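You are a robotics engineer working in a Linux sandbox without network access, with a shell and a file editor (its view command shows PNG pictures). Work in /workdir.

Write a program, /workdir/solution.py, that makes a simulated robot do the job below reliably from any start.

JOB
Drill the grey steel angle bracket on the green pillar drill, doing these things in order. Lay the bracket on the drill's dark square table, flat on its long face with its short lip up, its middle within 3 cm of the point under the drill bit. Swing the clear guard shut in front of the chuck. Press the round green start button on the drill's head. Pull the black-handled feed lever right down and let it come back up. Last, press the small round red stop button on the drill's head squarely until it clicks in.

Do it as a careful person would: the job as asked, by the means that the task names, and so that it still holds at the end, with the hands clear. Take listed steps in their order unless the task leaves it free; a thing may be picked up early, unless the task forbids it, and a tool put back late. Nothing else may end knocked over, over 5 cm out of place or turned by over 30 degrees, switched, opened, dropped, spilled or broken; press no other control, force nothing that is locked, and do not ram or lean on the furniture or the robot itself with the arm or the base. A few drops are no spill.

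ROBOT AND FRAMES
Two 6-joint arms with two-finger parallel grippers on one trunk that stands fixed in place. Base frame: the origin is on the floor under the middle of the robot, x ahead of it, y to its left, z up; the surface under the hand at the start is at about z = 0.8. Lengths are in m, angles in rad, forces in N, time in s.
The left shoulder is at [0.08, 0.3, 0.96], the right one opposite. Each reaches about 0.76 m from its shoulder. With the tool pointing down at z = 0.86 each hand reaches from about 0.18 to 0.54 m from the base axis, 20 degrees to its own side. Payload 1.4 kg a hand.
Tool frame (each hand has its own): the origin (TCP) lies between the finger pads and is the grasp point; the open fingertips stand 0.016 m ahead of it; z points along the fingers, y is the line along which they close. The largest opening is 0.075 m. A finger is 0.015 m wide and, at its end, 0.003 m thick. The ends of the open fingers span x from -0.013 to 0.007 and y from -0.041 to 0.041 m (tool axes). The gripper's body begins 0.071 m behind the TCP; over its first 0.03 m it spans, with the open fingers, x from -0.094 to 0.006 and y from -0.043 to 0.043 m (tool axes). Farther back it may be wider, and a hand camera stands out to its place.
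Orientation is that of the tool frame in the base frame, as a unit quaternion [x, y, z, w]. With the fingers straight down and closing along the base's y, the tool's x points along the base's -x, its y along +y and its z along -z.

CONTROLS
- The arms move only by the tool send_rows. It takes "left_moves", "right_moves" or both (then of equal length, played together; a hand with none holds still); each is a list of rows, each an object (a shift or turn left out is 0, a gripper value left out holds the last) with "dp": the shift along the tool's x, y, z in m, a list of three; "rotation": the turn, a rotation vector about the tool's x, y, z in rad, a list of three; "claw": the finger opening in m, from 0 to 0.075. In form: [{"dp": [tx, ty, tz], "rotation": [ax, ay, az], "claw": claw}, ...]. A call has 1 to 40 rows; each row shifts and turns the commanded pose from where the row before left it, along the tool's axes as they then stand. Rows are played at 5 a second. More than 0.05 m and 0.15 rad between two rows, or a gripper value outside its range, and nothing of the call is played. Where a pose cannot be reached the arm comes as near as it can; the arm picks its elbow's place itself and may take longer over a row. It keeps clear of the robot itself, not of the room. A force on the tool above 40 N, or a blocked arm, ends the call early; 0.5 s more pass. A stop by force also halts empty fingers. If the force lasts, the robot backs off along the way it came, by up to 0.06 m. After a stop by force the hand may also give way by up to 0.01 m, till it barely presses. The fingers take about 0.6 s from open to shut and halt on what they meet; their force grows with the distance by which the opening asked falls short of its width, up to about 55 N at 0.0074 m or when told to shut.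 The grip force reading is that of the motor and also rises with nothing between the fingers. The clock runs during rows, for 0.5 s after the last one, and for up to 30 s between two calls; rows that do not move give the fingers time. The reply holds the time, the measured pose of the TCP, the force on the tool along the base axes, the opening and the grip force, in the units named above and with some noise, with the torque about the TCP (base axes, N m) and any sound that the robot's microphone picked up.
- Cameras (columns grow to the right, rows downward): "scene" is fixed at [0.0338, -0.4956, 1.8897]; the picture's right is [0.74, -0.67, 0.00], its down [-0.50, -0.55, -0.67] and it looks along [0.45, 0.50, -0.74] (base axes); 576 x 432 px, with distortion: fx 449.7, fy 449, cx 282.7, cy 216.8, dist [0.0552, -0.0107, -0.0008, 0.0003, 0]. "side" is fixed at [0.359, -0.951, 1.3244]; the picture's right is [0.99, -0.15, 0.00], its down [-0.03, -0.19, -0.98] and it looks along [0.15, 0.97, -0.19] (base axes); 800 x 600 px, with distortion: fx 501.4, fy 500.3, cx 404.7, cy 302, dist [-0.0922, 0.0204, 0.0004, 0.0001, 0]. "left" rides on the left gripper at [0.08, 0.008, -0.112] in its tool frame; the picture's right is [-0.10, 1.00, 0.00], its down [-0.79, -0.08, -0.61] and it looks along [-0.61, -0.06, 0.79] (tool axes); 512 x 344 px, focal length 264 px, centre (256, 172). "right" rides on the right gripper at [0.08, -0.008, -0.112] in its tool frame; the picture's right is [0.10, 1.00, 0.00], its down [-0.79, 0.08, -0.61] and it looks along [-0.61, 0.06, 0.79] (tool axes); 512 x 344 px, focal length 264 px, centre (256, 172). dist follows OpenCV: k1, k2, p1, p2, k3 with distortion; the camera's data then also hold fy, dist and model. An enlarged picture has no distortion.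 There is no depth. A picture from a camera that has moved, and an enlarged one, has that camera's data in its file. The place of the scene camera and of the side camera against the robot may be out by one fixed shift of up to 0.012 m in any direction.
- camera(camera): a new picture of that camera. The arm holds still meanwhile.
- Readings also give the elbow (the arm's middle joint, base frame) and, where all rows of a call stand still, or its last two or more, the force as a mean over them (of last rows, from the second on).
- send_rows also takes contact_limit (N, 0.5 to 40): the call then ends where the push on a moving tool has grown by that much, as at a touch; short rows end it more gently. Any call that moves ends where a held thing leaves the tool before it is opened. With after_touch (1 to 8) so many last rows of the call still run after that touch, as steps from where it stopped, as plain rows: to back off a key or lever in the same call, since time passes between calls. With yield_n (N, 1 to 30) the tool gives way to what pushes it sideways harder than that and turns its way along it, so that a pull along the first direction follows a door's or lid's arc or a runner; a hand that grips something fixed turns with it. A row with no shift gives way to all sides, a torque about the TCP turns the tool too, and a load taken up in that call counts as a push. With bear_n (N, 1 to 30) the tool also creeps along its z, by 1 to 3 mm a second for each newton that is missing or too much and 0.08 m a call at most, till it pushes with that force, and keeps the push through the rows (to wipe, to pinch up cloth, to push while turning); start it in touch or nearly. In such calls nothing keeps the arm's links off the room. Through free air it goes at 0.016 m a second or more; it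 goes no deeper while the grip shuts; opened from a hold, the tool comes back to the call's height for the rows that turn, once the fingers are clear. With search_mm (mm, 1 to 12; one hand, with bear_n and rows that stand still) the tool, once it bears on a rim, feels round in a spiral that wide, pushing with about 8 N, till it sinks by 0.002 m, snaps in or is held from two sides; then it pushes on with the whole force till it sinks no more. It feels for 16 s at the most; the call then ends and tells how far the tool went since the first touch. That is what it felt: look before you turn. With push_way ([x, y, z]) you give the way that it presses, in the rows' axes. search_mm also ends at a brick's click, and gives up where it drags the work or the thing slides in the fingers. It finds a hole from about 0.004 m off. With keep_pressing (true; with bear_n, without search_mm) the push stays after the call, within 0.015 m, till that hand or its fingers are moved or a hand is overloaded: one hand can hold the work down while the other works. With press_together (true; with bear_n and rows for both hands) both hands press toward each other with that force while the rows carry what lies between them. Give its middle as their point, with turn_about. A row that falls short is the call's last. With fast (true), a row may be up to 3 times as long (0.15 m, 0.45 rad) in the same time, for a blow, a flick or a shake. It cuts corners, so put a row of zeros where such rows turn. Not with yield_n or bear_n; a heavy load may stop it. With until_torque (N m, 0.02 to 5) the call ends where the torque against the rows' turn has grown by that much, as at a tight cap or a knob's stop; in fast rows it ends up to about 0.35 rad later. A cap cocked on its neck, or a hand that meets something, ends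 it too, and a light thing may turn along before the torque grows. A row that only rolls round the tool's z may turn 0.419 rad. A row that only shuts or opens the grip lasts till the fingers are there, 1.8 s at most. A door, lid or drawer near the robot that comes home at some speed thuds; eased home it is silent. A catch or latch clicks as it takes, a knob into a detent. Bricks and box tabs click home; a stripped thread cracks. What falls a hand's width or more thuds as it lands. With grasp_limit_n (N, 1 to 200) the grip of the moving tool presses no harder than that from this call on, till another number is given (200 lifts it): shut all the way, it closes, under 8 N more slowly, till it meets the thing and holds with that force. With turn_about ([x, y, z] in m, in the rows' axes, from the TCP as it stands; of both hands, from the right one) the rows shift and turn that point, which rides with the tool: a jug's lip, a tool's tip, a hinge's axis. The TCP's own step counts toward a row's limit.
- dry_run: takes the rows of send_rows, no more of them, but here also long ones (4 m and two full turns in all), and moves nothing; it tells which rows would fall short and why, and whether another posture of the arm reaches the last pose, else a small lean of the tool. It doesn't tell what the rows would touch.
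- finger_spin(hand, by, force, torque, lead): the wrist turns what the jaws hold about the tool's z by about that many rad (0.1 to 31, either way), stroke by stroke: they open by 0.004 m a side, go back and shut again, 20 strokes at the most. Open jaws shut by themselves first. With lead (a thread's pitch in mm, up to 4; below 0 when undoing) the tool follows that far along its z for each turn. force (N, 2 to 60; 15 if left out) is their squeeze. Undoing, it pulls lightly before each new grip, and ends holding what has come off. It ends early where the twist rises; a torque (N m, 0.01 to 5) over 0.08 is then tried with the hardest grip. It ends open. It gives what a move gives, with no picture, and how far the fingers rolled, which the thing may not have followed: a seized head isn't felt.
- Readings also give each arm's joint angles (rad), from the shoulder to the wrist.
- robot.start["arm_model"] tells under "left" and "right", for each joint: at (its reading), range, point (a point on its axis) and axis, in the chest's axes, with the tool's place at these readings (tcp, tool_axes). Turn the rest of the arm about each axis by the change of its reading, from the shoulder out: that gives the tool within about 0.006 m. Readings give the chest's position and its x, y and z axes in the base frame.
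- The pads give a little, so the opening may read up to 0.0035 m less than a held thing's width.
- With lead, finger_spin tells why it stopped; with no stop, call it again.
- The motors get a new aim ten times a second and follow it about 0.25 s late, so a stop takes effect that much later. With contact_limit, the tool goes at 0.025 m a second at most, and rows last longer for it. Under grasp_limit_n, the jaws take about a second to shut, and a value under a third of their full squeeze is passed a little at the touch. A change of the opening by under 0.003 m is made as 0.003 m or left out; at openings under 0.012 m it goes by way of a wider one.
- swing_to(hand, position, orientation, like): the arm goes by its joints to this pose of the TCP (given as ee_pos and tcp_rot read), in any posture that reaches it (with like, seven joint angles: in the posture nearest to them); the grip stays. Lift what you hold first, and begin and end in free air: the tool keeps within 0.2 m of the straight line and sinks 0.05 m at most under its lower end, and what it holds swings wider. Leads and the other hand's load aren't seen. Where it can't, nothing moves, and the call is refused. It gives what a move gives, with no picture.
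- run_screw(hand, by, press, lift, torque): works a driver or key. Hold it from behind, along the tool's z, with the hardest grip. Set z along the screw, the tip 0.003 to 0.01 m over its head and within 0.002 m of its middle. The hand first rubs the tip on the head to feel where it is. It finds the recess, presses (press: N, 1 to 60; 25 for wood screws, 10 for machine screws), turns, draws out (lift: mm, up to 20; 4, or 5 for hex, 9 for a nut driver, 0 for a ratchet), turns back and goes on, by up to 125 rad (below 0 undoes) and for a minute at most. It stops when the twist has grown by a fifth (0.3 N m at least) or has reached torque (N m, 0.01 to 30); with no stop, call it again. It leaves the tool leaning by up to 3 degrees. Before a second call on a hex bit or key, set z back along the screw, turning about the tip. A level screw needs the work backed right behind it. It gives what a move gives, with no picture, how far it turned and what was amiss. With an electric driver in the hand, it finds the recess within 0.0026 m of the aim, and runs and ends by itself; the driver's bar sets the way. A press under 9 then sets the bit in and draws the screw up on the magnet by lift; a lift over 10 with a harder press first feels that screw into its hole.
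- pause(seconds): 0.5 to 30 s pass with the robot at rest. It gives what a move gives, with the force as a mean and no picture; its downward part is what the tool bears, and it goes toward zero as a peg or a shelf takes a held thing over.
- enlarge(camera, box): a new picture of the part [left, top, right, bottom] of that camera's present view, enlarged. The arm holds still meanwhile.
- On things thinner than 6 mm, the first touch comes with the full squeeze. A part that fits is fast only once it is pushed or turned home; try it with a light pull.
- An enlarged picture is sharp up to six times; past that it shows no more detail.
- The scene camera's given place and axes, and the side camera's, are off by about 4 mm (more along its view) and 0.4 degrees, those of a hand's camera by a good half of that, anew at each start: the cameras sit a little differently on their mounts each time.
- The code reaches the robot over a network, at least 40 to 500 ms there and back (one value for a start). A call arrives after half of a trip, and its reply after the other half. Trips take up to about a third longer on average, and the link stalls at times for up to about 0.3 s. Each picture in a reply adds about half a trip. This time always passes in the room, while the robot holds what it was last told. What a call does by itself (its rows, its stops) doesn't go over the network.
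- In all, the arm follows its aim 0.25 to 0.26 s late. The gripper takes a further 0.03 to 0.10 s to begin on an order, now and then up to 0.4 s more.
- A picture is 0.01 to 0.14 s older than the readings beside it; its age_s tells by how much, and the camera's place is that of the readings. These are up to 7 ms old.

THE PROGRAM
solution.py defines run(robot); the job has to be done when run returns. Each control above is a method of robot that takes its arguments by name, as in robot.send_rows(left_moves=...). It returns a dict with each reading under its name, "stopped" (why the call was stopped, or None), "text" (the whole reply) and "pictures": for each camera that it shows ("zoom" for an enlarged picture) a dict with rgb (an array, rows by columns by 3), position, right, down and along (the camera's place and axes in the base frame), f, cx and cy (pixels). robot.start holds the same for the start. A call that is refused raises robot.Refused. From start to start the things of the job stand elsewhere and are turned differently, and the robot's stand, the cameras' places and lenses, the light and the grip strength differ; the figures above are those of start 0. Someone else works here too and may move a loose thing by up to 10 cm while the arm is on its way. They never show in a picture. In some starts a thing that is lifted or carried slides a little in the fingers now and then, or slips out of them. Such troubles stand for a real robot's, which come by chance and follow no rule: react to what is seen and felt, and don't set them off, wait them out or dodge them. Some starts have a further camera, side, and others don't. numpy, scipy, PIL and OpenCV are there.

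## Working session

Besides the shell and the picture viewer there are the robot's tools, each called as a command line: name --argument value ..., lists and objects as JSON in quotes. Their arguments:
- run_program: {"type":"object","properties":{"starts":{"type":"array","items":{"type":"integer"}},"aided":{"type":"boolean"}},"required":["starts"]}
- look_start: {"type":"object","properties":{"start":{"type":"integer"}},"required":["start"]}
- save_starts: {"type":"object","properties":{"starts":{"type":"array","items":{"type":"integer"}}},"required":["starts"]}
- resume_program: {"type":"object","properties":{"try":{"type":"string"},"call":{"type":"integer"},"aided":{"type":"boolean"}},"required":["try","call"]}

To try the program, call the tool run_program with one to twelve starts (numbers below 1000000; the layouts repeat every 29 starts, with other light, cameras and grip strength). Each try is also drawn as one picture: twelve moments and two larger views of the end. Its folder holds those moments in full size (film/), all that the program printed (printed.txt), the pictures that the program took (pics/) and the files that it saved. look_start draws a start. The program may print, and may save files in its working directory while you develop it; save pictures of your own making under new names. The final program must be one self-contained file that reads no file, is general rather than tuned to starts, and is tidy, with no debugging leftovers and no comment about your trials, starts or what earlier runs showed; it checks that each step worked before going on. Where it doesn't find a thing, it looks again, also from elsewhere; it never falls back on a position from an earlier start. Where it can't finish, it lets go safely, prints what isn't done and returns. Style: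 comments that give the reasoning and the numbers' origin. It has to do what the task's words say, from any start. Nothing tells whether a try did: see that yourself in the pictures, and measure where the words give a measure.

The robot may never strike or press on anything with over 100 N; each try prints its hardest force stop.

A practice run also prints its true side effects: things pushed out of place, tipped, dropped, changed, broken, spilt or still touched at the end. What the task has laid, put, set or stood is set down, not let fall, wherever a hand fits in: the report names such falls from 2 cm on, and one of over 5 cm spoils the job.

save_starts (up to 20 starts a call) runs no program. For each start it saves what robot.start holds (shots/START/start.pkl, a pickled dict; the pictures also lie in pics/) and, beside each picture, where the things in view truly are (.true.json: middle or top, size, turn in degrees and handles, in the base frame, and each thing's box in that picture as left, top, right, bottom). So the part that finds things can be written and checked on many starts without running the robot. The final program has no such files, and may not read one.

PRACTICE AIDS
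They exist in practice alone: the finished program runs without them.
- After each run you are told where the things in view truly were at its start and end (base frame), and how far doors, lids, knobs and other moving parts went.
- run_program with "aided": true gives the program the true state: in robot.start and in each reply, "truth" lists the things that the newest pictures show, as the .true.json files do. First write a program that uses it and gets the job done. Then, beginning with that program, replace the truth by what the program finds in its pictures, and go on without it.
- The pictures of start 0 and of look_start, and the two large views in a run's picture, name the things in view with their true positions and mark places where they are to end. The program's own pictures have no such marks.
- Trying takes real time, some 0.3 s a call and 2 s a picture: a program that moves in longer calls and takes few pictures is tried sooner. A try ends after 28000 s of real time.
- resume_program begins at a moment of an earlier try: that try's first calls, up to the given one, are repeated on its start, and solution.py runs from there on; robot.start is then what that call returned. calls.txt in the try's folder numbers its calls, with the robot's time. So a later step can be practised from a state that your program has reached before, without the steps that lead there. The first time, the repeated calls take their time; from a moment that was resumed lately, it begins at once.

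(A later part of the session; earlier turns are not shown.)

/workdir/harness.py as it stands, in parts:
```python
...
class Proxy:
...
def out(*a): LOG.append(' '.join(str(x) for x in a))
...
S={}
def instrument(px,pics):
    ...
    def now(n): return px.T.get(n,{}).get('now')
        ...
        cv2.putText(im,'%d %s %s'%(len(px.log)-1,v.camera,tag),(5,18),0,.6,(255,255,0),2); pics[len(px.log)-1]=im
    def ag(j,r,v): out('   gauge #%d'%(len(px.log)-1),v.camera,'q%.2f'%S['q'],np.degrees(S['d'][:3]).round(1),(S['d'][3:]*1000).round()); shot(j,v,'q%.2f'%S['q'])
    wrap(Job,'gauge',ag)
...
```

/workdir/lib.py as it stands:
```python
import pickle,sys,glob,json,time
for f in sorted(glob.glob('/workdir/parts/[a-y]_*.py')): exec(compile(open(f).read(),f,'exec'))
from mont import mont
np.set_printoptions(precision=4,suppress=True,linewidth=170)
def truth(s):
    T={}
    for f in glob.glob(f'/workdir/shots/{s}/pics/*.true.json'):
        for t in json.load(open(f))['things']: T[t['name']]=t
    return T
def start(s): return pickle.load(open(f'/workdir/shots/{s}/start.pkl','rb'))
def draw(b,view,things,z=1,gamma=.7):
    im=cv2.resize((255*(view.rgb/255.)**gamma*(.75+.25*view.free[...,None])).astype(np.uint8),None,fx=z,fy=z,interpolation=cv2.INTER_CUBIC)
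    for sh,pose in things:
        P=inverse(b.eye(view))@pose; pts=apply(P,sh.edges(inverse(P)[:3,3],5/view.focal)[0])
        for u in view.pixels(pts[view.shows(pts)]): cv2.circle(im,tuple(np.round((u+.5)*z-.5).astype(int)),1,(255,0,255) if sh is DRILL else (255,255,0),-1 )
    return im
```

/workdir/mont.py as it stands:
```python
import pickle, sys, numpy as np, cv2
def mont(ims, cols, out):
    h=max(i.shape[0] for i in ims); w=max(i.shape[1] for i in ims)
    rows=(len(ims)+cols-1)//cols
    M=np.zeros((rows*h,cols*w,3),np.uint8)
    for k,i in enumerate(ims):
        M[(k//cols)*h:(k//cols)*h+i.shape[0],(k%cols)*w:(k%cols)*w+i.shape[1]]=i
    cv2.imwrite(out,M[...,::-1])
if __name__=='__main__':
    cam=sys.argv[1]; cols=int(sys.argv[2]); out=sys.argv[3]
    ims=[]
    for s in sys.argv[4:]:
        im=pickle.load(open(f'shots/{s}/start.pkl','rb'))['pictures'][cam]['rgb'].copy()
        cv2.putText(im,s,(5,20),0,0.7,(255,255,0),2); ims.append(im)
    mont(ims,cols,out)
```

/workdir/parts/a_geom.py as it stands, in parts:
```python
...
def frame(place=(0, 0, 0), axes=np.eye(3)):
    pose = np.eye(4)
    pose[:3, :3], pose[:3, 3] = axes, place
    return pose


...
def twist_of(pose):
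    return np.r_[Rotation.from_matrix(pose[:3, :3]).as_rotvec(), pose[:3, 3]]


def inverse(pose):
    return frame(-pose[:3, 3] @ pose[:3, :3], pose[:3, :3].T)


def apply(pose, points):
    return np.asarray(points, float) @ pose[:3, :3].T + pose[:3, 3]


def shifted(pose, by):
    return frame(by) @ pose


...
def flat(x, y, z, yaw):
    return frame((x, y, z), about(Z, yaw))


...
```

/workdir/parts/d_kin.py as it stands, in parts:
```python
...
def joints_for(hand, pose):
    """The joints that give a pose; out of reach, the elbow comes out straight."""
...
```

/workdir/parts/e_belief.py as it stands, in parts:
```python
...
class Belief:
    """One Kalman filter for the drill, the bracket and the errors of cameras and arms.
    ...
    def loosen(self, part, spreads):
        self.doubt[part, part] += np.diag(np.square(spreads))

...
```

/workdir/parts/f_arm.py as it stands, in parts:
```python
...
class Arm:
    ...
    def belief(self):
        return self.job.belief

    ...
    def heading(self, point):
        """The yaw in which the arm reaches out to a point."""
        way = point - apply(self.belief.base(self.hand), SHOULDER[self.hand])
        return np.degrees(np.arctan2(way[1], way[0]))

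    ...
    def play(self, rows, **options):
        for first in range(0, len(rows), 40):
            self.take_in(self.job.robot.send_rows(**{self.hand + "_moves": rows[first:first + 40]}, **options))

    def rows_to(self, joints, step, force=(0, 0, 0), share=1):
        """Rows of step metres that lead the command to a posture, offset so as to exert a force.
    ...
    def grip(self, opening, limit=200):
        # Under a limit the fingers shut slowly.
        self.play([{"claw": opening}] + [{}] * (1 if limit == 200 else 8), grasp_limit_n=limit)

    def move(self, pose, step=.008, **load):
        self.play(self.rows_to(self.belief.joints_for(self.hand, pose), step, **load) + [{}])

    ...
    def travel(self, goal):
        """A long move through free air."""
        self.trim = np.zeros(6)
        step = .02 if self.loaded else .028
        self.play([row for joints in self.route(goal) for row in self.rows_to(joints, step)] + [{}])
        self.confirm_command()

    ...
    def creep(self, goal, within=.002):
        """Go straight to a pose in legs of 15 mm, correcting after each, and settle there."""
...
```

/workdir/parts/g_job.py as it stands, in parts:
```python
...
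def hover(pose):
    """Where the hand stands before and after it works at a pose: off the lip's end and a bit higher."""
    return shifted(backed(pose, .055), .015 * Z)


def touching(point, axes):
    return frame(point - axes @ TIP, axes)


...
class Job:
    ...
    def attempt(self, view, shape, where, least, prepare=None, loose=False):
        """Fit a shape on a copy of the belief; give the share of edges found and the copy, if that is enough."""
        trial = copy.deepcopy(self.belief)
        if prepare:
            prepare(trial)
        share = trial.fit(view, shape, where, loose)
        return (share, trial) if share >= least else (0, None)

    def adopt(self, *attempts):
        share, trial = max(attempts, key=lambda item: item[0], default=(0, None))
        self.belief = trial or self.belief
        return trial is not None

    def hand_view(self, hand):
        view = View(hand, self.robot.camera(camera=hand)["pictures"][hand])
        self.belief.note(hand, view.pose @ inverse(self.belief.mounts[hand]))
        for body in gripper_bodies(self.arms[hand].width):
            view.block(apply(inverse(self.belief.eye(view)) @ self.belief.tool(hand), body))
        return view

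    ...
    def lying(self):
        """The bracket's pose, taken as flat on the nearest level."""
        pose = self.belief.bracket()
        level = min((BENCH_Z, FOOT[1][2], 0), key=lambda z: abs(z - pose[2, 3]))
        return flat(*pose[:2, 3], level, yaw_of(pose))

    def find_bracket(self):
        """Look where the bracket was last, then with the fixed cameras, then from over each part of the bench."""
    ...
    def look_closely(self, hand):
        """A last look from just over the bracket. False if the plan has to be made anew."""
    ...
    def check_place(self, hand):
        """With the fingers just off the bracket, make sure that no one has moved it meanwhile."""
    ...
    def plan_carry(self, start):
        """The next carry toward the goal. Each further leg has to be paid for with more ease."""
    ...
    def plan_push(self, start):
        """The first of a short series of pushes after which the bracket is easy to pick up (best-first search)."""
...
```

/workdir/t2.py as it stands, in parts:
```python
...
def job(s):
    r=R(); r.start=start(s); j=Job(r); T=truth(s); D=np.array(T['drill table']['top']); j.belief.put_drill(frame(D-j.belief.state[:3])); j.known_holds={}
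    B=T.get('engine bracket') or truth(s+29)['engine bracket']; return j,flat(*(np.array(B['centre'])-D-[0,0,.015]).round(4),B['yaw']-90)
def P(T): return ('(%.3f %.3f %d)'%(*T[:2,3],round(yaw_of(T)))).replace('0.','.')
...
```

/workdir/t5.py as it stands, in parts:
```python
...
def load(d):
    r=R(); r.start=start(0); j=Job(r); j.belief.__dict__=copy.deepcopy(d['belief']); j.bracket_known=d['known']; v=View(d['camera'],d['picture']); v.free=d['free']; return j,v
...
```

View /workdir/v/a.png

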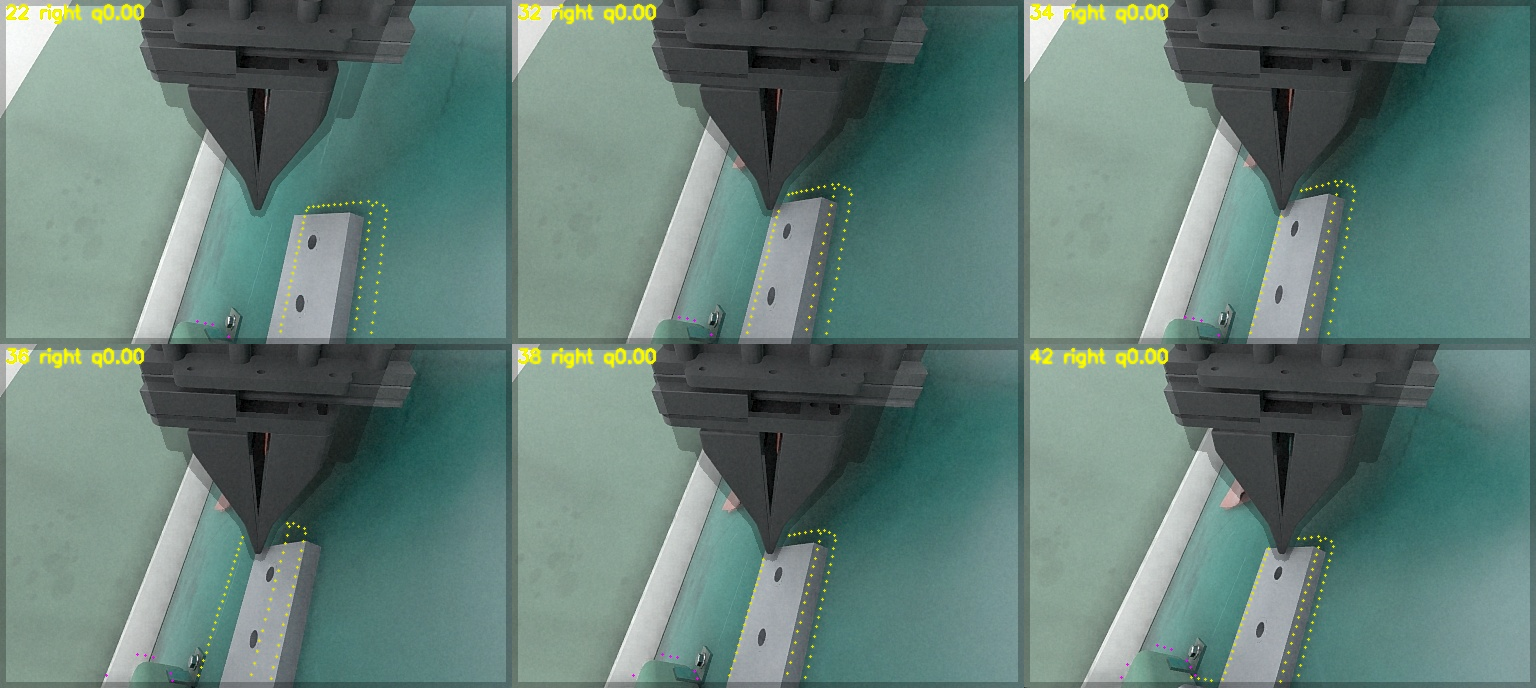

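```bash
cd /workdir && for r in 033 034 035; do echo == $r; grep -v gauge runs/${r}_start86/dev.txt | cut -c1-190 | head -24; done; cat runs/035_start86/solution.py; ls keep; grep -n "pivot" -r keep | cut -c1-200 | head
```

```text
== 033
== 034
#6 t16 find_bracket 
#6 t16 finish 
   spot True [0.91, 0.9, 0.72] (0.113 -0.170 -0.120 y-0) true (0.112 -0.170 -0.120 y0 t0)
   spot True [0.98, 0.84] (0.113 -0.170 -0.119 y-0) true (0.112 -0.170 -0.120 y0 t0)
#11 t34 push right at [-0.    -0.054] 6cm to (0.085 -0.177 -0.120 y-32) p50 r90
   place [1.0] (0.113 -0.170 -0.119 y-0) true (0.112 -0.170 -0.120 y0 t0)
   creep r #18 [-3.3 -0.1 -1.2] [ 0.3 -0.1 -0. ] trim [-0.2  0.5  0.8 -0.3  0.1  0. ]
   F [ 0.   0.  -3.5] tip [ 106. -224. -120.] aim [ 113. -224. -118.] read [-11.5, -3.6, 4.7] elb 0.57 [0.712, 0.03, 0.815] 90.0
    lag -7,0,-2
   F [ 0.8  8.  -3.5] tip [ 103. -203. -119.] aim [ 113. -219. -118.] read [3.3, -6.0, 3.7] elb 0.45 [0.713, 0.035, 0.815] 89.0
    lag -9,16,-1
   F [ 2.8  8.  -3.5] tip [ 108. -194.  -82.] aim [ 102. -221. -118.] read [-10.7, -8.4, 2.8] elb 0.74 [0.712, 0.034, 0.815] 88.0
    lag 5,26,34
   F [ 3.4  7.8 -3.5] tip [ 102. -193.  -79.] aim [  91. -222. -118.] read [-5.5, -5.5, 3.3] elb 0.87 [0.712, 0.034, 0.815] 88.0
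    lag 9,27,37
   F [ 3.9  7.7 -3.5] tip [  80. -196. -108.] aim [  80. -222. -118.] read [-1.6, -4.9, 0.7] elb 0.99 [0.712, 0.034, 0.815] 88.0
    lag 0,25,9
   F [ 5.7  7.  -3.5] tip [  65. -190. -119.] aim [  70. -220. -118.] read [5.6, 1.9, -2.1] elb 1.06 [0.712, 0.034, 0.815] 88.0
    lag -5,29,-1
   F [ 8.4  5.7 -3.5] tip [  69. -200. -106.] aim [  59. -218. -118.] read [6.3, 3.2, -3.3] elb 1.14 [0.712, 0.034, 0.815] 88.0
    lag 9,17,11
   F [ 8.5  5.6 -3.5] tip [  70. -202. -106.] aim [  59. -218. -118.] read [6.0, 1.8, -3.2] elb 1.14 [0.712, 0.034, 0.815] 88.0
    lag 10,15,11
#34 t66 find_bracket 
== 035
#6 t16 find_bracket 
#6 t16 finish 
   spot True [0.88, 0.87, 0.75] (0.113 -0.170 -0.120 y0) true (0.112 -0.170 -0.120 y0 t0)
   spot True [0.98, 0.82] (0.112 -0.170 -0.119 y-0) true (0.112 -0.170 -0.120 y0 t0)
#11 t35 push right at [ 0.    -0.054] 6cm to (0.085 -0.177 -0.120 y-32) p50 r90
   place [1.0] (0.112 -0.170 -0.119 y-0) true (0.112 -0.170 -0.120 y0 t0)
   creep r #21 [0.1 0.1 6.3] [-1.1 -0.2  0.1] trim [-0.2  1.1 -2.8  1.6  0.2 -0.1]
   F [ 0.   0.  -3.5] tip [ 109. -226. -118.] aim [ 112. -224. -118.] read [-16.6, -5.1, 6.0] elb 0.56 [0.712, 0.03, 0.815] 90.0
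    lag -3,-2,0
   F [ 0.4  8.2 -3.5] tip [ 101. -203. -117.] aim [ 112. -219. -118.] read [8.6, -2.7, 1.4] elb 0.48 [0.712, 0.034, 0.815] 88.0
    lag -11,15,1
   F [ 2.6  8.2 -3.5] tip [ 111. -199.  -80.] aim [ 102. -222. -118.] read [-5.4, -6.6, 2.7] elb 0.73 [0.712, 0.034, 0.815] 88.0
    lag 9,21,36
   F [ 2.7  8.1 -3.5] tip [  96. -203. -100.] aim [  91. -223. -118.] read [-8.1, -7.4, 2.9] elb 0.87 [0.712, 0.034, 0.815] 88.0
    lag 4,19,16
   F [ 3.5  7.9 -3.5] tip [  67. -178. -118.] aim [  80. -222. -118.] read [5.7, 2.1, -1.8] elb 0.95 [0.712, 0.034, 0.815] 88.0
    lag -12,43,-1
   F [ 7.3  6.5 -3.5] tip [  71. -194. -113.] aim [  69. -221. -118.] read [7.3, 2.7, -2.1] elb 1.07 [0.712, 0.034, 0.815] 88.0
    lag 1,26,4
   F [ 9.2  5.5 -3.5] tip [  74. -204. -102.] aim [  59. -218. -118.] read [12.5, 5.4, -3.9] elb 1.13 [0.712, 0.034, 0.815] 88.0
    lag 14,14,15
   F [ 8.7  5.9 -3.5] tip [  73. -203. -102.] aim [  59. -218. -118.] read [2.6, 1.2, -2.1] elb 1.13 [0.712, 0.034, 0.815] 88.0
    lag 13,15,14
#43 t69 find_bracket 
import sys; sys.path.insert(0,'/workdir')
import harness, lib
from harness import run, out
from lib import *
mv=Arm.move
def move(a,pose,step=.008,**k):
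    mv(a,pose,step,**k)
    if 'force' in k:
        o=harness.S['job'].robot.log[-1][2]; B=harness.S['job'].robot.T['engine bracket']
        out('   F',np.round(k['force'],1),'tip',(apply(a.pose,TIP)*1000).round(),'aim',(apply(pose,TIP)*1000).round(),'read',o['right_force'],'elb %.2f'%a.belief.joints['right'][2],B['centre'],B['yaw'])
        harness.S['job'].fixed_view('side',(.08,-.2,-.07),.13)
Arm.move=move
fb=Job.find_bracket; n=[0]
def find(j):
    fb(j); n[0]+=1
    if n[0]>=2: raise RuntimeError('enough')
Job.find_bracket=find
run=harness.run
parts_v2
parts_v3
parts_v4
parts_v5
rake_exp.py
v1.py
v4.py
v5.py
keep/parts_v3/g_job.py:73:def pivoted(start):
keep/parts_v3/g_job.py:91:    yield np.array([-.012 * np.sign(start[0, 0]), -.045, 0]), Y, .008, pivoted(start)grep: runs/033_start86/dev.txt: No such file or directory
```

```bash
cd /workdir && for r in 015 016 017 018 019 020; do echo == $r; ls runs/${r}_start3 | tr '\n' ' '; echo; cat runs/${r}_start3/dev.txt 2>/dev/null | grep -v gauge | cut -c1-170 | head -14;  done; cat runs/017_start3/solution.py | head -40
```

```text
== 015
calls.pkl calls.txt dev.txt film film.png pics printed.txt shots.pkl solution.py spots.pkl 
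#6 t15 find_bracket 
#6 t15 finish 
   spot True [0.91, 0.9, 0.89] (0.104 -0.229 -0.120 y2) true (0.104 -0.230 -0.120 y0 t0)
   spot True [0.99, 0.85] (0.103 -0.233 -0.119 y0) true (0.104 -0.230 -0.120 y0 t0)
#11 t30 drag right [-0.06  0.    0.  ] 5
   spot True [0.92, 0.77] (0.103 -0.231 -0.120 y0) true (0.104 -0.230 -0.120 y0 t0)
      push r [-0. -0. -5.] [-2.1  0.2 -2.4] [ 0.7 -0.   0. ] F [-4.8, 0.0, 4.2]
      push r [ 0.  0. -5.] [ 2.4  0.2 -2.4] [-0.2 -0.  -0.1] F [6.6, 0.8, 3.1]
      push r [-0.3 -0.  -5. ] [ 1.4  0.  -2.6] [-0.3 -0.  -0.2] F [5.4, -0.4, 4.6]
      push r [-0.5 -0.  -5. ] [  1.1  -1.7 -10.3] [ 0.1 -0.3  0.1] F [-0.1, 0.1, 1.8]
      push r [-0.6  0.2 -5. ] [  1.3  -2.6 -10.2] [ 0.3 -0.7  0.3] F [2.5, 0.1, 2.9]
      push r [-0.7  0.5 -5. ] [  2.1  -2.8 -10. ] [ 0.4 -0.4  0.4] F [6.7, -0.4, 1.1]
#27 t55 find_bracket 
   spot True [0.96, 0.85] (0.090 -0.231 -0.118 y-0) true (0.104 -0.230 -0.120 y0 t0)
== 016
calls.pkl calls.txt dev.txt film film.png pics printed.txt shots.pkl solution.py spots.pkl 
#6 t15 find_bracket 
#6 t15 finish 
g_job.py", line 695, in run g_job.py", line 460, in lay_bracket g_job.py", line 248, in find_bracket g_job.py", line 248, in <genexpr> g_job.py", line 243, in by_fixed g_
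calls 8 t 15.1 cpu 3
== 017
calls.pkl calls.txt dev.txt film film.png pics printed.txt shots.pkl solution.py spots.pkl 
#6 t15 find_bracket 
#6 t15 finish 
   spot True [0.92, 0.9, 0.9] (0.104 -0.228 -0.120 y-180) true (0.104 -0.230 -0.120 y0 t0)
   spot True [0.99, 0.85] (0.103 -0.233 -0.119 y0) true (0.104 -0.230 -0.120 y0 t0)
   spot True [0.99, 0.8] (0.101 -0.229 -0.120 y0) true (0.104 -0.230 -0.120 y0 t0)
#13 t37 drag right [-0.06  0.    0.  ] 5
   spot True [0.88, 0.76] (0.103 -0.231 -0.120 y0) true (0.104 -0.230 -0.120 y0 t0)
      push r [-0. -0. -7.] [-1.3 -1.8 -3.3] [ 0.6 -0.3 -0.2] F [0.7, 0.9, 5.2]
   ! 25 ['stopped in row 2 (right hand): the arm was blocked (hand on something outside); the commanded pose is now the ']
   spot True [0.92, 0.73] (0.102 -0.231 -0.120 y1) true (0.103 -0.230 -0.120 y0 t0)
   ! 38 ['stopped in row 7 (right hand): the arm was blocked (hand on something outside); the commanded pose is now the ']
   spot True [0.89, 0.73] (0.101 -0.230 -0.120 y1) true (0.103 -0.230 -0.120 y0 t0)
   ! 51 ['stopped in row 7 (right hand): the arm was blocked (hand on something outside); the commanded pose is now the ']
   spot True [0.9, 0.72] (0.101 -0.229 -0.120 y1) true (0.103 -0.230 -0.120 y0 t0)
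== 018
calls.pkl calls.txt dev.txt film film.png pics printed.txt shots.pkl solution.py spots.pkl 
#6 t15 find_bracket 
#6 t15 finish 
   spot True [0.92, 0.9, 0.9] (0.104 -0.228 -0.120 y-180) true (0.104 -0.230 -0.120 y0 t0)
   spot True [0.99, 0.85] (0.103 -0.233 -0.119 y0) true (0.104 -0.230 -0.120 y0 t0)
   spot True [1.0, 0.79] (0.101 -0.229 -0.120 y0) true (0.104 -0.230 -0.120 y0 t0)
#13 t37 drag right [-0.06  0.    0.  ] 5
   spot True [0.93, 0.8] (0.103 -0.230 -0.120 y0) true (0.104 -0.230 -0.120 y0 t0)
      push r [-0. -0. -6.] [-2.2  0.1 -2.3] [ 0.8  0.  -0.3] F [4.9, 0.3, 5.1]
      push r [-0.  0. -6.] [ 2.2  1.  -2.4] [-0.8 -0.  -0.2] F [5.5, 0.8, 2.6]
      push r [-0.  0. -6.] [ 2.7 -1.1 -2.6] [-0.5 -0.2 -0.1] F [7.1, 1.1, 2.7]
   spot True [1.0, 0.77] (0.096 -0.229 -0.120 y-0) true (0.098 -0.231 -0.120 y-1 t0)
      push r [-0. -0. -6.] [-1.3 -1.6 -0.2] [ 0.9  0.4 -0.1] F [-1.7, -0.6, 7.5]
      push r [-0.  0. -6.] [ 4.9 -1.9  0.4] [-0.5 -1.2  0. ] F [9.2, 1.4, 3.3]
      push r [-0.  0. -6.] [ 4.2 -2.5  0.3] [-0.1 -0.7 -0.1] F [7.7, 0.5, 3.9]
== 019
calls.pkl calls.txt dev.txt film film.png pics printed.txt shots.pkl solution.py spots.pkl 
#6 t15 find_bracket 
#6 t15 finish 
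   spot True [0.92, 0.9, 0.9] (0.104 -0.228 -0.120 y-180) true (0.104 -0.230 -0.120 y0 t0)
   spot True [0.99, 0.85] (0.103 -0.233 -0.119 y0) true (0.104 -0.230 -0.120 y0 t0)
   spot True [1.0, 0.81] (0.102 -0.229 -0.120 y0) true (0.104 -0.230 -0.120 y0 t0)
#13 t38 drag right [-0.06  0.    0.  ] 5
   spot True [0.92, 0.76] (0.103 -0.230 -0.120 y0) true (0.104 -0.230 -0.120 y0 t0)
      push r [-0.  -0.  -1.5] [-2.  -0.1  0.2] [ 0.6  0.1 -0.4] F [3.6, 0.6, 1.7]
      push r [-0. -0. -3.] [-2.2  0.5 -0.9] [ 0.8 -0.  -0.2] F [1.5, 0.5, 4.0]
      push r [-0.  -0.  -4.5] [-2.6 -0.1 -1.6] [ 0.9  0.1 -0.2] F [-0.8, 0.9, 4.7]
      push r [-0. -0. -6.] [-2.5  0.4 -2.5] [ 0.9 -0.  -0.3] F [3.6, 0.7, 6.1]
      push r [ 0.  0. -6.] [-2.8  7.2 -2.7] [ 0.9  0.5 -0.4] F [-0.5, 0.8, 5.9]
      push r [ 0.4 -1.1 -6. ] [-0.5 -2.8 -3. ] [ 0.8 -0.5 -0. ] F [-5.3, -0.1, 6.8]
      push r [ 0.5 -0.7 -6. ] [ 0.3 -2.4 -2.5] [ 0.7 -0.7  0.2] F [1.0, 0.6, 5.4]
== 020
pics 
import sys; sys.path.insert(0,'/workdir')
import harness, lib
from lib import *
def drag(self,hand,axes,by,press):
    px=self.robot; arm=self.use(hand)
    def true(): return np.array(px.T['engine bracket']['centre'])
    for press,ff in ((7,.4),(10,0),(10,.4),(13,.4)):
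        arm.grip(.075); arm.travel(touching(apply(self.lying(), DRAG_SPOT) + .06 * Z, axes)); self.spot_bracket(self.hand_view(hand)); t0=true()
        by=np.array([-.02,0,0]); start = touching(apply(self.lying(), DRAG_SPOT+(.008,0,0)), axes)
        arm.grip(0); arm.creep(shifted(start, .004 * Z)); arm.trim = np.zeros(6); o=[]
        try:
            arm.move(start, force=-press * Z,step=.02,settle=False)
            for leg in (.5,1):
                pose=shifted(start,by*leg); arm.move(pose,force=-press*Z+ff*(press+3.4)*by/length(by),step=.02,settle=False)
                o.append((((arm.pose-pose)[:3,3]*1000).round(),px.log[-1][2]['right_force']))
        except Trouble as t: o.append(str(t)[:90])
        lifted = frame(arm.pose[:3, 3], axes); arm.move(lifted, step=.015); arm.move(shifted(lifted, .04 * Z), step=.015); arm.confirm_command()
        self.hand_view(hand); print(press,ff,o,true()-t0)
        self.belief.put_bracket(shifted(self.lying(),true()-t0),.008)
    raise KeyError
lib.Job.drag=drag
run=harness.resume('015_start3',11)
```

```bash
cd /workdir && cat t2.py && sed -n 66,95p keep/parts_v3/g_job.py && grep -n "def push_poses" -A62 keep/parts_v3/g_job.py | sed -n 1,24p
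```

```text
from lib import *
import lib
class R: pass
def job(s):
    r=R(); r.start=start(s); j=Job(r); T=truth(s); D=np.array(T['drill table']['top']); j.belief.put_drill(frame(D-j.belief.state[:3])); j.known_holds={}
    B=T.get('engine bracket') or truth(s+29)['engine bracket']; return j,flat(*(np.array(B['centre'])-D-[0,0,.015]).round(4),B['yaw']-90)
def P(T): return ('(%.3f %.3f %d)'%(*T[:2,3],round(yaw_of(T)))).replace('0.','.')
def sim(a):
    s,d=a; j,B=job(s); B=shifted(B,(d[0],d[1],0))@flat(0,0,0,d[2]); t0=time.time(); o=P(B); n=0
    for k in range(9):
        e,w,t=j.plan_carry(B)
        if w and (e>.5 or B[2,3]>BENCH_Z+.001):
            o+=' %s%d/%d %.1f'%(w[0][0],w[1],w[2],e)+'BTG'[int(t[2,3]==0)+any(t is g for g in GOALS)]; B=t
            if any(t is g for g in GOALS): break
        else:
            try: sl,h,ps=j.plan_push(B)
            except Trouble: o+=' FAIL'; break
            n+=1; B=sl[-1]; o+=' PUSH%s e%.2f %d,%d %dcm p%d r%d %s'%(h[0],j.belief.joints_for(h,ps[0])[2],*(apply(inverse(sl[0])@ps[0],TIP)[:2]*1000),len(sl)-1,np.degrees(np.arccos(-ps[0][2,2])).round(),np.degrees(np.arctan2(ps[0][2,1],-ps[0][2,0])).round(),P(B))
    else: o+=' STUCK'
    return s,n,o,time.time()-t0
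if __name__=='__main__':
    import multiprocessing as mp
    for s,n,o,t in mp.Pool().map(sim,[(s,(0,0,0)) for s in range(29)]):
        if n or "FAIL" in o: print(s,o,'%.0fs'%t)
        # Never toward the bench's edge, nor away from the robot where its reach is nearly at an end.
        if not min(BENCH_FRONT + .05, start[0, 3] - 1e-4) < pose[0, 3] < max(.03, start[0, 3] + 1e-4):
            break
        poses.append(pose)
    return poses[::2]


def pivoted(start):
    """The bracket's poses, 1 cm apart, as its free end is pressed toward the drill's foot and drawn to the robot.

    This needs the lip to lie by the foot's side. The foot then takes the pressure, and the fingertip's
    friction only has to turn the bracket on the lip's nearer corner. Past 35 degrees that corner would skid.
    """
    side = -np.sign(start[0, 0])
    corner = frame((side * .025, .045, 0))
    if box_distances((start @ corner)[None, :2, 3], np.array([FOOT[:2]])[:, :, :2]) > .012:
        return []
    poses = [start @ corner @ flat(0, 0, 0, side * 6.4 * step) @ inverse(corner) for step in range(8)]
    return list(itertools.takewhile(lambda pose: -pose[1, 1] * np.sign(pose[1, 3]) > np.cos(np.radians(35)), poses))


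def slides_from(start):
    """Each way to shift a bracket on the bench: spot, direction into the face, depth to aim at, and its poses."""
    for spot, normal in PUSH_SPOTS:
        yield spot, normal, -.004, pushed(start, spot, normal)      # the tip's middle stays 4 mm off the face
    yield np.array([-.012 * np.sign(start[0, 0]), -.045, 0]), Y, .008, pivoted(start)


def astray(pose):
    """How far a bracket on the bench is from the good places, counting a wrong turn as up to 5 cm."""
361:    def push_poses(self, spot, normal, depth, slide, least):
362-        """A hand and its poses that push the bracket through a slide with over the least ease, or None.
363-
364-        Pressing on top and dragging would only skid, so the tip goes down beside a face. Behind a
365-        far face, the slanting finger bears on its upper edge, which holds as well.
366-        """
367-        balls, boxes = gripper_balls(0), self.obstacles(but="bracket")
368-        balls[:, 2] = np.minimum(balls[:, 2], .007)     # the very tip is to touch the bench
369-        path = [apply(slide[0], spot - .009 * normal)] + [apply(pose, spot + depth * normal) for pose in slide[1:]]
370-        if depth > 0:
371-            path.insert(1, apply(slide[0], spot + depth * normal))
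372-        lip = np.array([BRACKET.boxes[1][:2]])
373-        for pitch, roll, (hand, arm) in itertools.product((44, 36, 50, 56, 61), (0, 45, -45, 90, -90), self.arms.items()):
374-            axes = aim(arm.heading(path[0]), pitch, roll)
375-            if depth > 0 and axes[:, 0] @ slide[0][:3, :3] @ normal < -.5:
376-                continue        # the fingers' slanting side would meet the corner before the tip meets the face
377-            ends = [touching(point + .002 * Z, axes) for point in (path[0], path[-1], path[0] + .02 * Z)]
378-            if arm.ease(ends, balls, boxes, wanted=.004) > least:
379-                off_lip = box_distances(apply(inverse(slide[0]) @ ends[0], balls[:, :3]), lip) - balls[:, 3]
380-                if off_lip.min() > .003:
381-                    return hand, [touching(point + .002 * Z, axes) for point in path]
382-        return None
383-
384-    def plan_push(self, start):
```

```bash
cd /workdir && cat > t16.py <<'E'
from t2 import *
import t2
D=pickle.load(open('runs/041_start86/spots.pkl','rb'))
def sim2(a):
    j,B=job(28); j.belief.__dict__.update(copy.deepcopy(D[-1]['belief'])); j.bracket_known=True
    c=frame((-.025,.045,0)); B=shifted(B,(0,.004,0))@c@flat(0,0,0,-a)@inverse(c); o=P(B); t0=time.time()
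    for k in range(10):
        e,w,t=j.plan_carry(B)
        if w and (e>.5 or B[2,3]>BENCH_Z+.001):
            o+=' %s%d/%d %.1f'%(w[0][0],w[1],w[2],e)+'BTG'[int(t[2,3]==0)+any(t is g for g in GOALS)]; B=t
            if any(t is g for g in GOALS): break
        else:
            try: sl,h,ps=j.plan_push(B)
            except Trouble: o+=' FAIL'; break
            B=sl[-1]; o+='\n   PUSH%s e%.2f %d,%d %dcm p%d r%d %s'%(h[0],j.belief.joints_for(h,ps[0])[2],*(apply(inverse(sl[0])@ps[0],TIP)[:2]*1000),len(sl)-1,np.degrees(np.arccos(-ps[0][2,2])).round(),np.degrees(np.arctan2(ps[0][2,1],-ps[0][2,0])).round(),P(B))
    else: o+=' STUCK'
    return o+' %.0fs'%(time.time()-t0)
if __name__=='__main__':
    import multiprocessing as mp
    for o in mp.Pool().map(sim2,[10,20,30,40]): print(o)
E
OMP_NUM_THREADS=1 timeout 550 python3 t16.py
```

```text
(.104 -.170 -10)
   PUSHr e0.66 33,-35 3cm p61 r90 (.089 -.172 -29)
   PUSHr e0.59 34,8 7cm p61 r90 (.028 -.172 -29)
   PUSHr e0.87 34,21 7cm p50 r90 (-.033 -.170 -12)
   PUSHr e0.89 34,8 4cm p44 r0 (-.072 -.170 -12)
   PUSHr e1.74 -34,-36 4cm p44 r0 (-.052 -.171 16)
   PUSHr e1.09 34,21 7cm p44 r45 (-.108 -.203 34) l0/46 0.7T l0/74 1.0G 5s
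(.095 -.172 -20)
   PUSHr e0.58 33,-4 3cm p61 r90 (.069 -.172 -28)
   PUSHr e0.71 34,7 7cm p56 r90 (.007 -.172 -28)
   PUSHr e0.85 34,20 7cm p44 r90 (-.054 -.169 -10)
   PUSHr e1.66 -34,-36 3cm p44 r0 (-.039 -.170 11)
   PUSHr e0.96 34,21 7cm p44 r45 (-.097 -.196 29)
   PUSHr e1.45 34,-5 7cm p44 r0 (-.162 -.216 11) l0/74 1.0G 3s
(.086 -.172 -30)
   PUSHr e0.64 34,7 7cm p61 r90 (.026 -.172 -30)
   PUSHr e0.89 34,20 7cm p50 r90 (-.035 -.170 -12)
   PUSHr e1.56 -34,-36 4cm p44 r0 (-.015 -.171 16)
   PUSHr e0.76 34,7 7cm p44 r45 (-.082 -.190 16)
   PUSHr e1.33 34,8 7cm p44 r0 (-.149 -.209 16) l0/74 1.0G 3s
(.077 -.172 -40) FAIL 0s
```

```bash
cd /workdir && cat > solution.py <<'E'
import sys; sys.path.insert(0,'/workdir')
import harness, lib
from harness import out, shot_now
from lib import *
def lay(j):
    j.find_bracket(); j.look_closely('right'); j.look_closely('right'); arm=j.use('right'); start=j.lying()
    spot=np.array([-.010,-.045,0])
    c=frame((-.025,.045,0))
    slide=[shifted(start,(0,.004,0))@c@flat(0,0,0,-a)@inverse(c) for a in np.arange(0,31,5)]
    first=apply(start,spot-.010*Y)+.002*Z
    axes=aim(arm.heading(first),59,90)
    pose0=touching(first,axes)
    def rep(tag,pose,fit=True):
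        o=j.robot.log[-1][2]; t0=(apply(arm.pose,TIP)*1000).round(); T0=arm.pose
        v=j.hand_view('right'); q=0
        if fit:
            def prep(b): b.loosen(Belief.SHIFT['right'],[.004]*3); b.loosen(Belief.OFFSETS['right'],[0,0,0,.015,.015,.015])
            a=j.attempt(v,BRACKET,Belief.bracket,.6,prep); q=a[0]; j.adopt(a)
        B=j.robot.T['engine bracket']; shot_now(j,v,tag)
        out('  ',len(j.robot.log)-1,tag,'tip',t0,'q%.2f'%q,'seen',(apply(arm.pose,TIP)*1000).round(),np.degrees(twist_of(inverse(T0)@arm.pose)[:3]).round(1),'aim',(apply(pose,TIP)*1000).round(),'p%.0f'%np.degrees(np.arccos(-arm.pose[2,2])),'read',o['right_force'],'elb %.2f'%arm.belief.joints['right'][2],B['centre'],B['yaw'])
    arm.travel(hover(shifted(pose0,.02*Z))); j.check_place('right'); arm.grip(0)
    arm.creep(shifted(pose0,.03*Z),within=.004); rep('high',pose0); arm.creep(shifted(pose0,.012*Z),within=.003); rep('over',pose0)
    arm.creep(shifted(pose0,.002*Z),within=.002); rep('low',pose0)
    for k,(p,n) in enumerate([(slide[0],2),(slide[0],4)]+[(p,6) for p in slide]):
        pose=touching(apply(p,spot-.003*Y)+.002*Z,axes)
        arm.move(pose,step=.008,force=-1.5*Z+n*p[:3,1]); rep('F',pose,False)
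    arm.move(shifted(pose,-.01*Y)); arm.move(shifted(arm.pose,.05*Z)); arm.grip(.075); j.find_bracket()
    raise RuntimeError('enough')
Job.lay_bracket=lay
run=harness.run
E
python3 - <<'E'
s=open('/workdir/harness.py').read()
if 'shot_now' not in s:
    s=s.replace("    def ag(j,r,v):","    S['shot']=shot\n    def ag(j,r,v):").replace("S={}\n","S={}\ndef shot_now(*a): S['shot'](*a)\n")
    open('/workdir/harness.py','w').write(s)
E
```

```text
(no output)
```

run_program --starts '[86]' --aided true

```text
start 86: the program ran to its end; ended at 68 s after 47 calls; force stops 0; side effects: none; picture: runs/042_start86/film.png
truly, at the start (base frame, m): engine bracket middle [0.712, 0.03, 0.815], turned 90.0 degrees; drill table top [0.6, 0.2, 0.92], turned -90.0 degrees; chuck guard middle [0.583, 0.317, 1.076], turned to 90.0 degrees (shut 0.0, open 100.0); pillar drill start button middle [0.526, 0.228, 1.25], slid to -0.0 (shut 0.0, open 0.004); drill feed lever middle [0.541, 0.111, 1.305], turned to -0.0 degrees (shut 0.0, open 100.0); pillar drill stop button middle [0.526, 0.172, 1.25], slid to -0.0 (shut 0.0, open 0.004); wire wheel stop button middle [0.531, -0.465, 0.86], slid to -0.0 (shut 0.0, open 0.004); drill chuck middle [0.6, 0.2, 1.069], turned to 0.0 degrees (shut 0.0, open 360.0); wire brush wheel middle [0.62, -0.58, 0.96], turned to 0.0 degrees (shut 0.0, open 360.0); drill quill middle [0.6, 0.2, 1.143], slid to -0.0 (shut 0.0, open 0.08); hand tools drawer middle [0.553, 0.0, 0.659], slid to 0.0 (shut 0.0, open 0.359)
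truly, at the end (base frame, m): engine bracket middle [0.713, 0.035, 0.815], turned 89.0 degrees; drill table top [0.6, 0.2, 0.92], turned -90.0 degrees; chuck guard middle [0.583, 0.317, 1.076], turned to 90.0 degrees (shut 0.0, open 100.0); pillar drill start button middle [0.526, 0.228, 1.25], slid to -0.0 (shut 0.0, open 0.004); drill feed lever middle [0.541, 0.111, 1.305], turned to -0.0 degrees (shut 0.0, open 100.0); pillar drill stop button middle [0.526, 0.172, 1.25], slid to -0.0 (shut 0.0, open 0.004); drill chuck middle [0.6, 0.2, 1.069], turned to 0.0 degrees (shut 0.0, open 360.0); hand tools drawer middle [0.553, 0.0, 0.659], slid to 0.0 (shut 0.0, open 0.359); drill quill middle [0.6, 0.2, 1.143], slid to -0.0 (shut 0.0, open 0.08); shop rag middle [0.843, -0.135, 0.805], its own corners [[0.899, -0.192, 0.801], [0.901, -0.185, 0.802], [0.897, -0.183, 0.804], [0.883, -0.189, 0.806]], 33% lying open; wire wheel start button middle [0.531, -0.41, 0.86], slid to -0.0 (shut 0.0, open 0.004)
truly, parts that move: chuck guard turns from 0 (shut) to 100 (open) degrees: 90 at the start, 90 to 90 on the way, 90 at the end; pillar drill start button slides from 0 (shut) to 4 (open) mm: -0 at the start, -0 to -0 on the way, -0 at the end; drill feed lever turns from 0 (shut) to 100 (open) degrees: -0 at the start, -0 to -0 on the way, -0 at the end; pillar drill stop button slides from 0 (shut) to 4 (open) mm: -0 at the start, -0 to -0 on the way, -0 at the end; wire wheel stop button slides from 0 (shut) to 4 (open) mm: -0 at the start, -0 to -0 on the way, -0 at the end; drill chuck turns from 0 (shut) to 360 (open) degrees: 0 at the start, 0 to 0 on the way, 0 at the end; wire brush wheel turns from 0 (shut) to 360 (open) degrees: 0 at the start, 0 to 0 on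 the way, 0 at the end; drill quill slides from 0 (shut) to 80 (open) mm: -0 at the start, -0 to -0 on the way, -0 at the end
['g_job.py", line 754, in run', '  File "solution.py", line 28, in lay', 'RuntimeError: enough']
calls 48 t 67.6 cpu 10
```

```bash
cd /workdir && cat runs/042_start86/dev.txt | cut -c1-200 | tail -n +8 | grep -v lag
```

```text
   place [1.0] (0.113 -0.170 -0.119 y-0) true (0.112 -0.170 -0.120 y0 t0)
   19 high tip [ 101. -225.  -89.] q1.00 seen [ 100. -226.  -88.] [ 0.  -0.1  0.1] aim [ 103. -225. -118.] p59 read [-6.9, -1.4, 0.8] elb 1.04 [0.712, 0.03, 0.815] 90.0
   22 over tip [ 102. -225. -107.] q1.00 seen [ 102. -226. -106.] [ 0.1 -0.1  0. ] aim [ 103. -225. -118.] p59 read [-5.9, -1.9, 1.3] elb 1.02 [0.712, 0.03, 0.815] 90.0
   24 low tip [ 103. -225. -116.] q1.00 seen [ 102. -226. -115.] [ 0.  -0.1 -0.1] aim [ 103. -225. -118.] p59 read [-7.0, -2.3, 2.1] elb 1.00 [0.712, 0.03, 0.815] 90.0
   26 F tip [ 100. -213. -119.] q0.00 seen [ 100. -214. -119.] [ 0.1 -0.1  0. ] aim [ 103. -214. -118.] p59 read [-8.6, -4.8, 4.3] elb 0.98 [0.712, 0.031, 0.815] 90.0
   28 F tip [  99. -208. -119.] q0.00 seen [  99. -209. -118.] [ 0.1 -0.2 -0. ] aim [ 103. -214. -118.] p59 read [-4.4, -4.4, 2.7] elb 0.97 [0.712, 0.034, 0.815] 88.0
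   30 F tip [  99. -207. -119.] q0.00 seen [  98. -208. -118.] [ 0.1 -0.1  0.1] aim [ 103. -214. -118.] p59 read [-4.7, -6.4, 3.1] elb 0.97 [0.713, 0.035, 0.815] 89.0
   32 F tip [  97. -207. -118.] q0.00 seen [  97. -208. -118.] [ 0.  -0.1 -0. ] aim [  95. -215. -118.] p61 read [8.2, -1.4, -1.6] elb 1.03 [0.713, 0.035, 0.815] 89.0
   34 F tip [  87. -207. -118.] q0.00 seen [  87. -208. -118.] [ 0.1 -0.1  0. ] aim [  86. -215. -118.] p61 read [7.3, -0.8, -3.2] elb 1.12 [0.713, 0.035, 0.815] 89.0
   36 F tip [  70. -189. -118.] q0.00 seen [  69. -189. -118.] [0.1 0.1 0.1] aim [  78. -214. -118.] p61 read [7.4, 1.5, -2.8] elb 1.19 [0.713, 0.035, 0.815] 89.0
   38 F tip [  60. -185. -118.] q0.00 seen [  59. -186. -118.] [ 0.  -0.1 -0. ] aim [  70. -213. -118.] p61 read [11.2, 3.6, -4.0] elb 1.25 [0.713, 0.035, 0.815] 89.0
   40 F tip [  54. -185. -119.] q0.00 seen [  54. -186. -118.] [-0.1 -0.1 -0. ] aim [  62. -211. -118.] p61 read [6.6, 2.0, -0.4] elb 1.29 [0.713, 0.035, 0.815] 89.0
   42 F tip [  49. -186. -118.] q0.00 seen [  49. -187. -118.] [ 0.  -0.1 -0. ] aim [  54. -209. -118.] p61 read [6.2, 1.7, -1.2] elb 1.34 [0.713, 0.035, 0.815] 89.0
#45 t63 find_bracket 
   gauge #47 right q0.88 [ 0.6 -0.   0. ] [-2. -1. -0.]
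   spot True [1.0, 1.0, 1.0] (0.112 -0.166 -0.120 y-1) true (0.113 -0.165 -0.120 y-1 t0)
g_job.py", line 754, in run   File "solution.py", line 28, in lay RuntimeError: enough
calls 48 t 67.6 cpu 10
```

```bash
cd /workdir && cat > solution.py <<'E'
import sys; sys.path.insert(0,'/workdir')
import harness, lib
from harness import out, shot_now
from lib import *
def lay(j):
    j.find_bracket(); j.look_closely('right'); j.look_closely('right'); arm=j.use('right'); start=j.lying()
    spot=np.array([-.002,-.045,0])
    first=apply(start,spot-.010*Y)+.002*Z
    axes=aim(arm.heading(first),59,90)
    pose0=touching(first,axes)
    def rep(tag,pose):
        o=j.robot.log[-1][2]; v=j.hand_view('right')
        B=j.robot.T['engine bracket']; shot_now(j,v,tag)
        out('  ',len(j.robot.log)-1,tag,'tip',(apply(arm.pose,TIP)*1000).round(),'aim',(apply(pose,TIP)*1000).round(),'p%.0f'%np.degrees(np.arccos(-arm.pose[2,2])),'read',o['right_force'],'elb %.2f'%arm.belief.joints['right'][2],B['centre'],B['yaw'])
        return flat(B['centre'][0]-.6,B['centre'][1]-.2,BENCH_Z,B['yaw']-90)
    arm.travel(hover(shifted(pose0,.02*Z))); j.check_place('right'); arm.grip(0)
    arm.creep(shifted(pose0,.03*Z),within=.004); arm.creep(shifted(pose0,.012*Z),within=.003)
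    arm.creep(shifted(pose0,.002*Z),within=.002); now=rep('low',pose0)
    J=lambda p: j.belief.joints_for('right',p)
    at=lambda x: touching(apply(now,(x,-.048,.002)),axes)
    arm.move(at(-.002),force=-1.5*Z+4*Y); now=rep('on',at(-.002))
    for n in (10,13,16):
        F=lambda n: -1.5*Z+n*now[:3,1]
        rows=arm.rows_to(J(at(-.002)),.02,F(n))+[{}]+arm.rows_to(J(at(-.020)),.005,F(n))+[{}]*2+arm.rows_to(J(at(-.020)),.02,F(2))+[{}]
        arm.play(rows); now=rep('n%d'%n,at(-.02))
        arm.move(shifted(at(-.02),-.008*Y)); arm.creep(shifted(at(-.002),(0,-.008,.002)),within=.003); arm.move(at(-.002),force=F(3)); now=rep('back',at(-.002))
    arm.move(shifted(arm.pose,-.01*Y)); arm.move(shifted(arm.pose,.05*Z)); arm.grip(.075); j.find_bracket()
    raise RuntimeError('enough')
Job.lay_bracket=lay
run=harness.run
E
```

```text
(no output)
```

run_program --starts '[86]' --aided true

```text
start 86: the program ran to its end; ended at 88 s after 51 calls; force stops 0; side effects: none; picture: runs/043_start86/film.png
truly, at the start (base frame, m): engine bracket middle [0.712, 0.03, 0.815], turned 90.0 degrees; drill table top [0.6, 0.2, 0.92], turned -90.0 degrees; chuck guard middle [0.583, 0.317, 1.076], turned to 90.0 degrees (shut 0.0, open 100.0); pillar drill start button middle [0.526, 0.228, 1.25], slid to -0.0 (shut 0.0, open 0.004); drill feed lever middle [0.541, 0.111, 1.305], turned to -0.0 degrees (shut 0.0, open 100.0); pillar drill stop button middle [0.526, 0.172, 1.25], slid to -0.0 (shut 0.0, open 0.004); wire wheel stop button middle [0.531, -0.465, 0.86], slid to -0.0 (shut 0.0, open 0.004); drill chuck middle [0.6, 0.2, 1.069], turned to 0.0 degrees (shut 0.0, open 360.0); wire brush wheel middle [0.62, -0.58, 0.96], turned to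 0.0 degrees (shut 0.0, open 360.0); drill quill middle [0.6, 0.2, 1.143], slid to -0.0 (shut 0.0, open 0.08); hand tools drawer middle [0.553, 0.0, 0.659], slid to 0.0 (shut 0.0, open 0.359)
truly, at the end (base frame, m): engine bracket middle [0.713, 0.035, 0.815], turned 90.0 degrees; drill table top [0.6, 0.2, 0.92], turned -90.0 degrees; chuck guard middle [0.583, 0.317, 1.076], turned to 90.0 degrees (shut 0.0, open 100.0); pillar drill start button middle [0.526, 0.228, 1.25], slid to -0.0 (shut 0.0, open 0.004); drill feed lever middle [0.541, 0.111, 1.305], turned to -0.0 degrees (shut 0.0, open 100.0); pillar drill stop button middle [0.526, 0.172, 1.25], slid to -0.0 (shut 0.0, open 0.004); drill chuck middle [0.6, 0.2, 1.069], turned to 0.0 degrees (shut 0.0, open 360.0); hand tools drawer middle [0.553, 0.0, 0.659], slid to 0.0 (shut 0.0, open 0.359); drill quill middle [0.6, 0.2, 1.143], slid to -0.0 (shut 0.0, open 0.08); shop rag middle [0.843, -0.135, 0.805], its own corners [[0.899, -0.192, 0.801], [0.901, -0.185, 0.802], [0.897, -0.183, 0.804], [0.883, -0.189, 0.806]], 33% lying open; wire wheel start button middle [0.531, -0.41, 0.86], slid to -0.0 (shut 0.0, open 0.004)
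truly, parts that move: chuck guard turns from 0 (shut) to 100 (open) degrees: 90 at the start, 90 to 90 on the way, 90 at the end; pillar drill start button slides from 0 (shut) to 4 (open) mm: -0 at the start, -0 to -0 on the way, -0 at the end; drill feed lever turns from 0 (shut) to 100 (open) degrees: -0 at the start, -0 to -0 on the way, -0 at the end; pillar drill stop button slides from 0 (shut) to 4 (open) mm: -0 at the start, -0 to -0 on the way, -0 at the end; wire wheel stop button slides from 0 (shut) to 4 (open) mm: -0 at the start, -0 to -0 on the way, -0 at the end; drill chuck turns from 0 (shut) to 360 (open) degrees: 0 at the start, 0 to 0 on the way, 0 at the end; wire brush wheel turns from 0 (shut) to 360 (open) degrees: 0 at the start, 0 to 0 on the way, 0 at the end; drill quill slides from 0 (shut) to 80 (open) mm: -0 at the start, -0 to -0 on the way, -0 at the end
['g_job.py", line 754, in run', '  File "solution.py", line 28, in lay', 'RuntimeError: enough']
calls 52 t 88.3 cpu 9
```

```bash
cd /workdir && cat runs/043_start86/dev.txt | cut -c1-200 | tail -n +8 | grep -v lag
```

```text
   place [1.0] (0.112 -0.171 -0.119 y-0) true (0.112 -0.170 -0.120 y0 t0)
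   22 low tip [ 110. -226. -116.] aim [ 110. -225. -118.] p58 read [-6.2, -1.9, 2.2] elb 0.92 [0.712, 0.03, 0.815] 90.0
   24 on tip [ 103. -208. -119.] aim [ 110. -218. -118.] p59 read [-6.7, -4.9, 2.2] elb 0.91 [0.712, 0.034, 0.815] 89.0
   26 n10 tip [  93. -209. -119.] aim [  91. -214. -118.] p60 read [5.5, 0.5, -0.7] elb 1.06 [0.713, 0.035, 0.815] 90.0
   31 back tip [ 106. -208. -119.] aim [ 111. -213. -118.] p58 read [-5.6, -3.4, 3.1] elb 0.88 [0.713, 0.035, 0.815] 90.0
   33 n13 tip [  93. -209. -119.] aim [  93. -213. -118.] p60 read [2.1, -0.5, 1.0] elb 1.06 [0.713, 0.035, 0.815] 90.0
   39 back tip [ 106. -208. -119.] aim [ 111. -213. -118.] p58 read [-7.5, -5.0, 3.4] elb 0.86 [0.713, 0.035, 0.815] 90.0
   41 n16 tip [  97. -209. -119.] aim [  93. -213. -118.] p60 read [4.8, 0.5, -0.9] elb 1.03 [0.713, 0.035, 0.815] 90.0
   46 back tip [ 106. -209. -119.] aim [ 111. -213. -118.] p59 read [-6.0, -4.0, 3.9] elb 0.88 [0.713, 0.035, 0.815] 90.0
#49 t84 find_bracket 
   gauge #51 right q0.93 [ 0.3 -0.1  0.1] [-2. -1. -0.]
   spot True [1.0, 0.93] (0.113 -0.165 -0.120 y0) true (0.113 -0.165 -0.120 y0 t0)
g_job.py", line 754, in run   File "solution.py", line 28, in lay RuntimeError: enough
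calls 52 t 88.3 cpu 9
```

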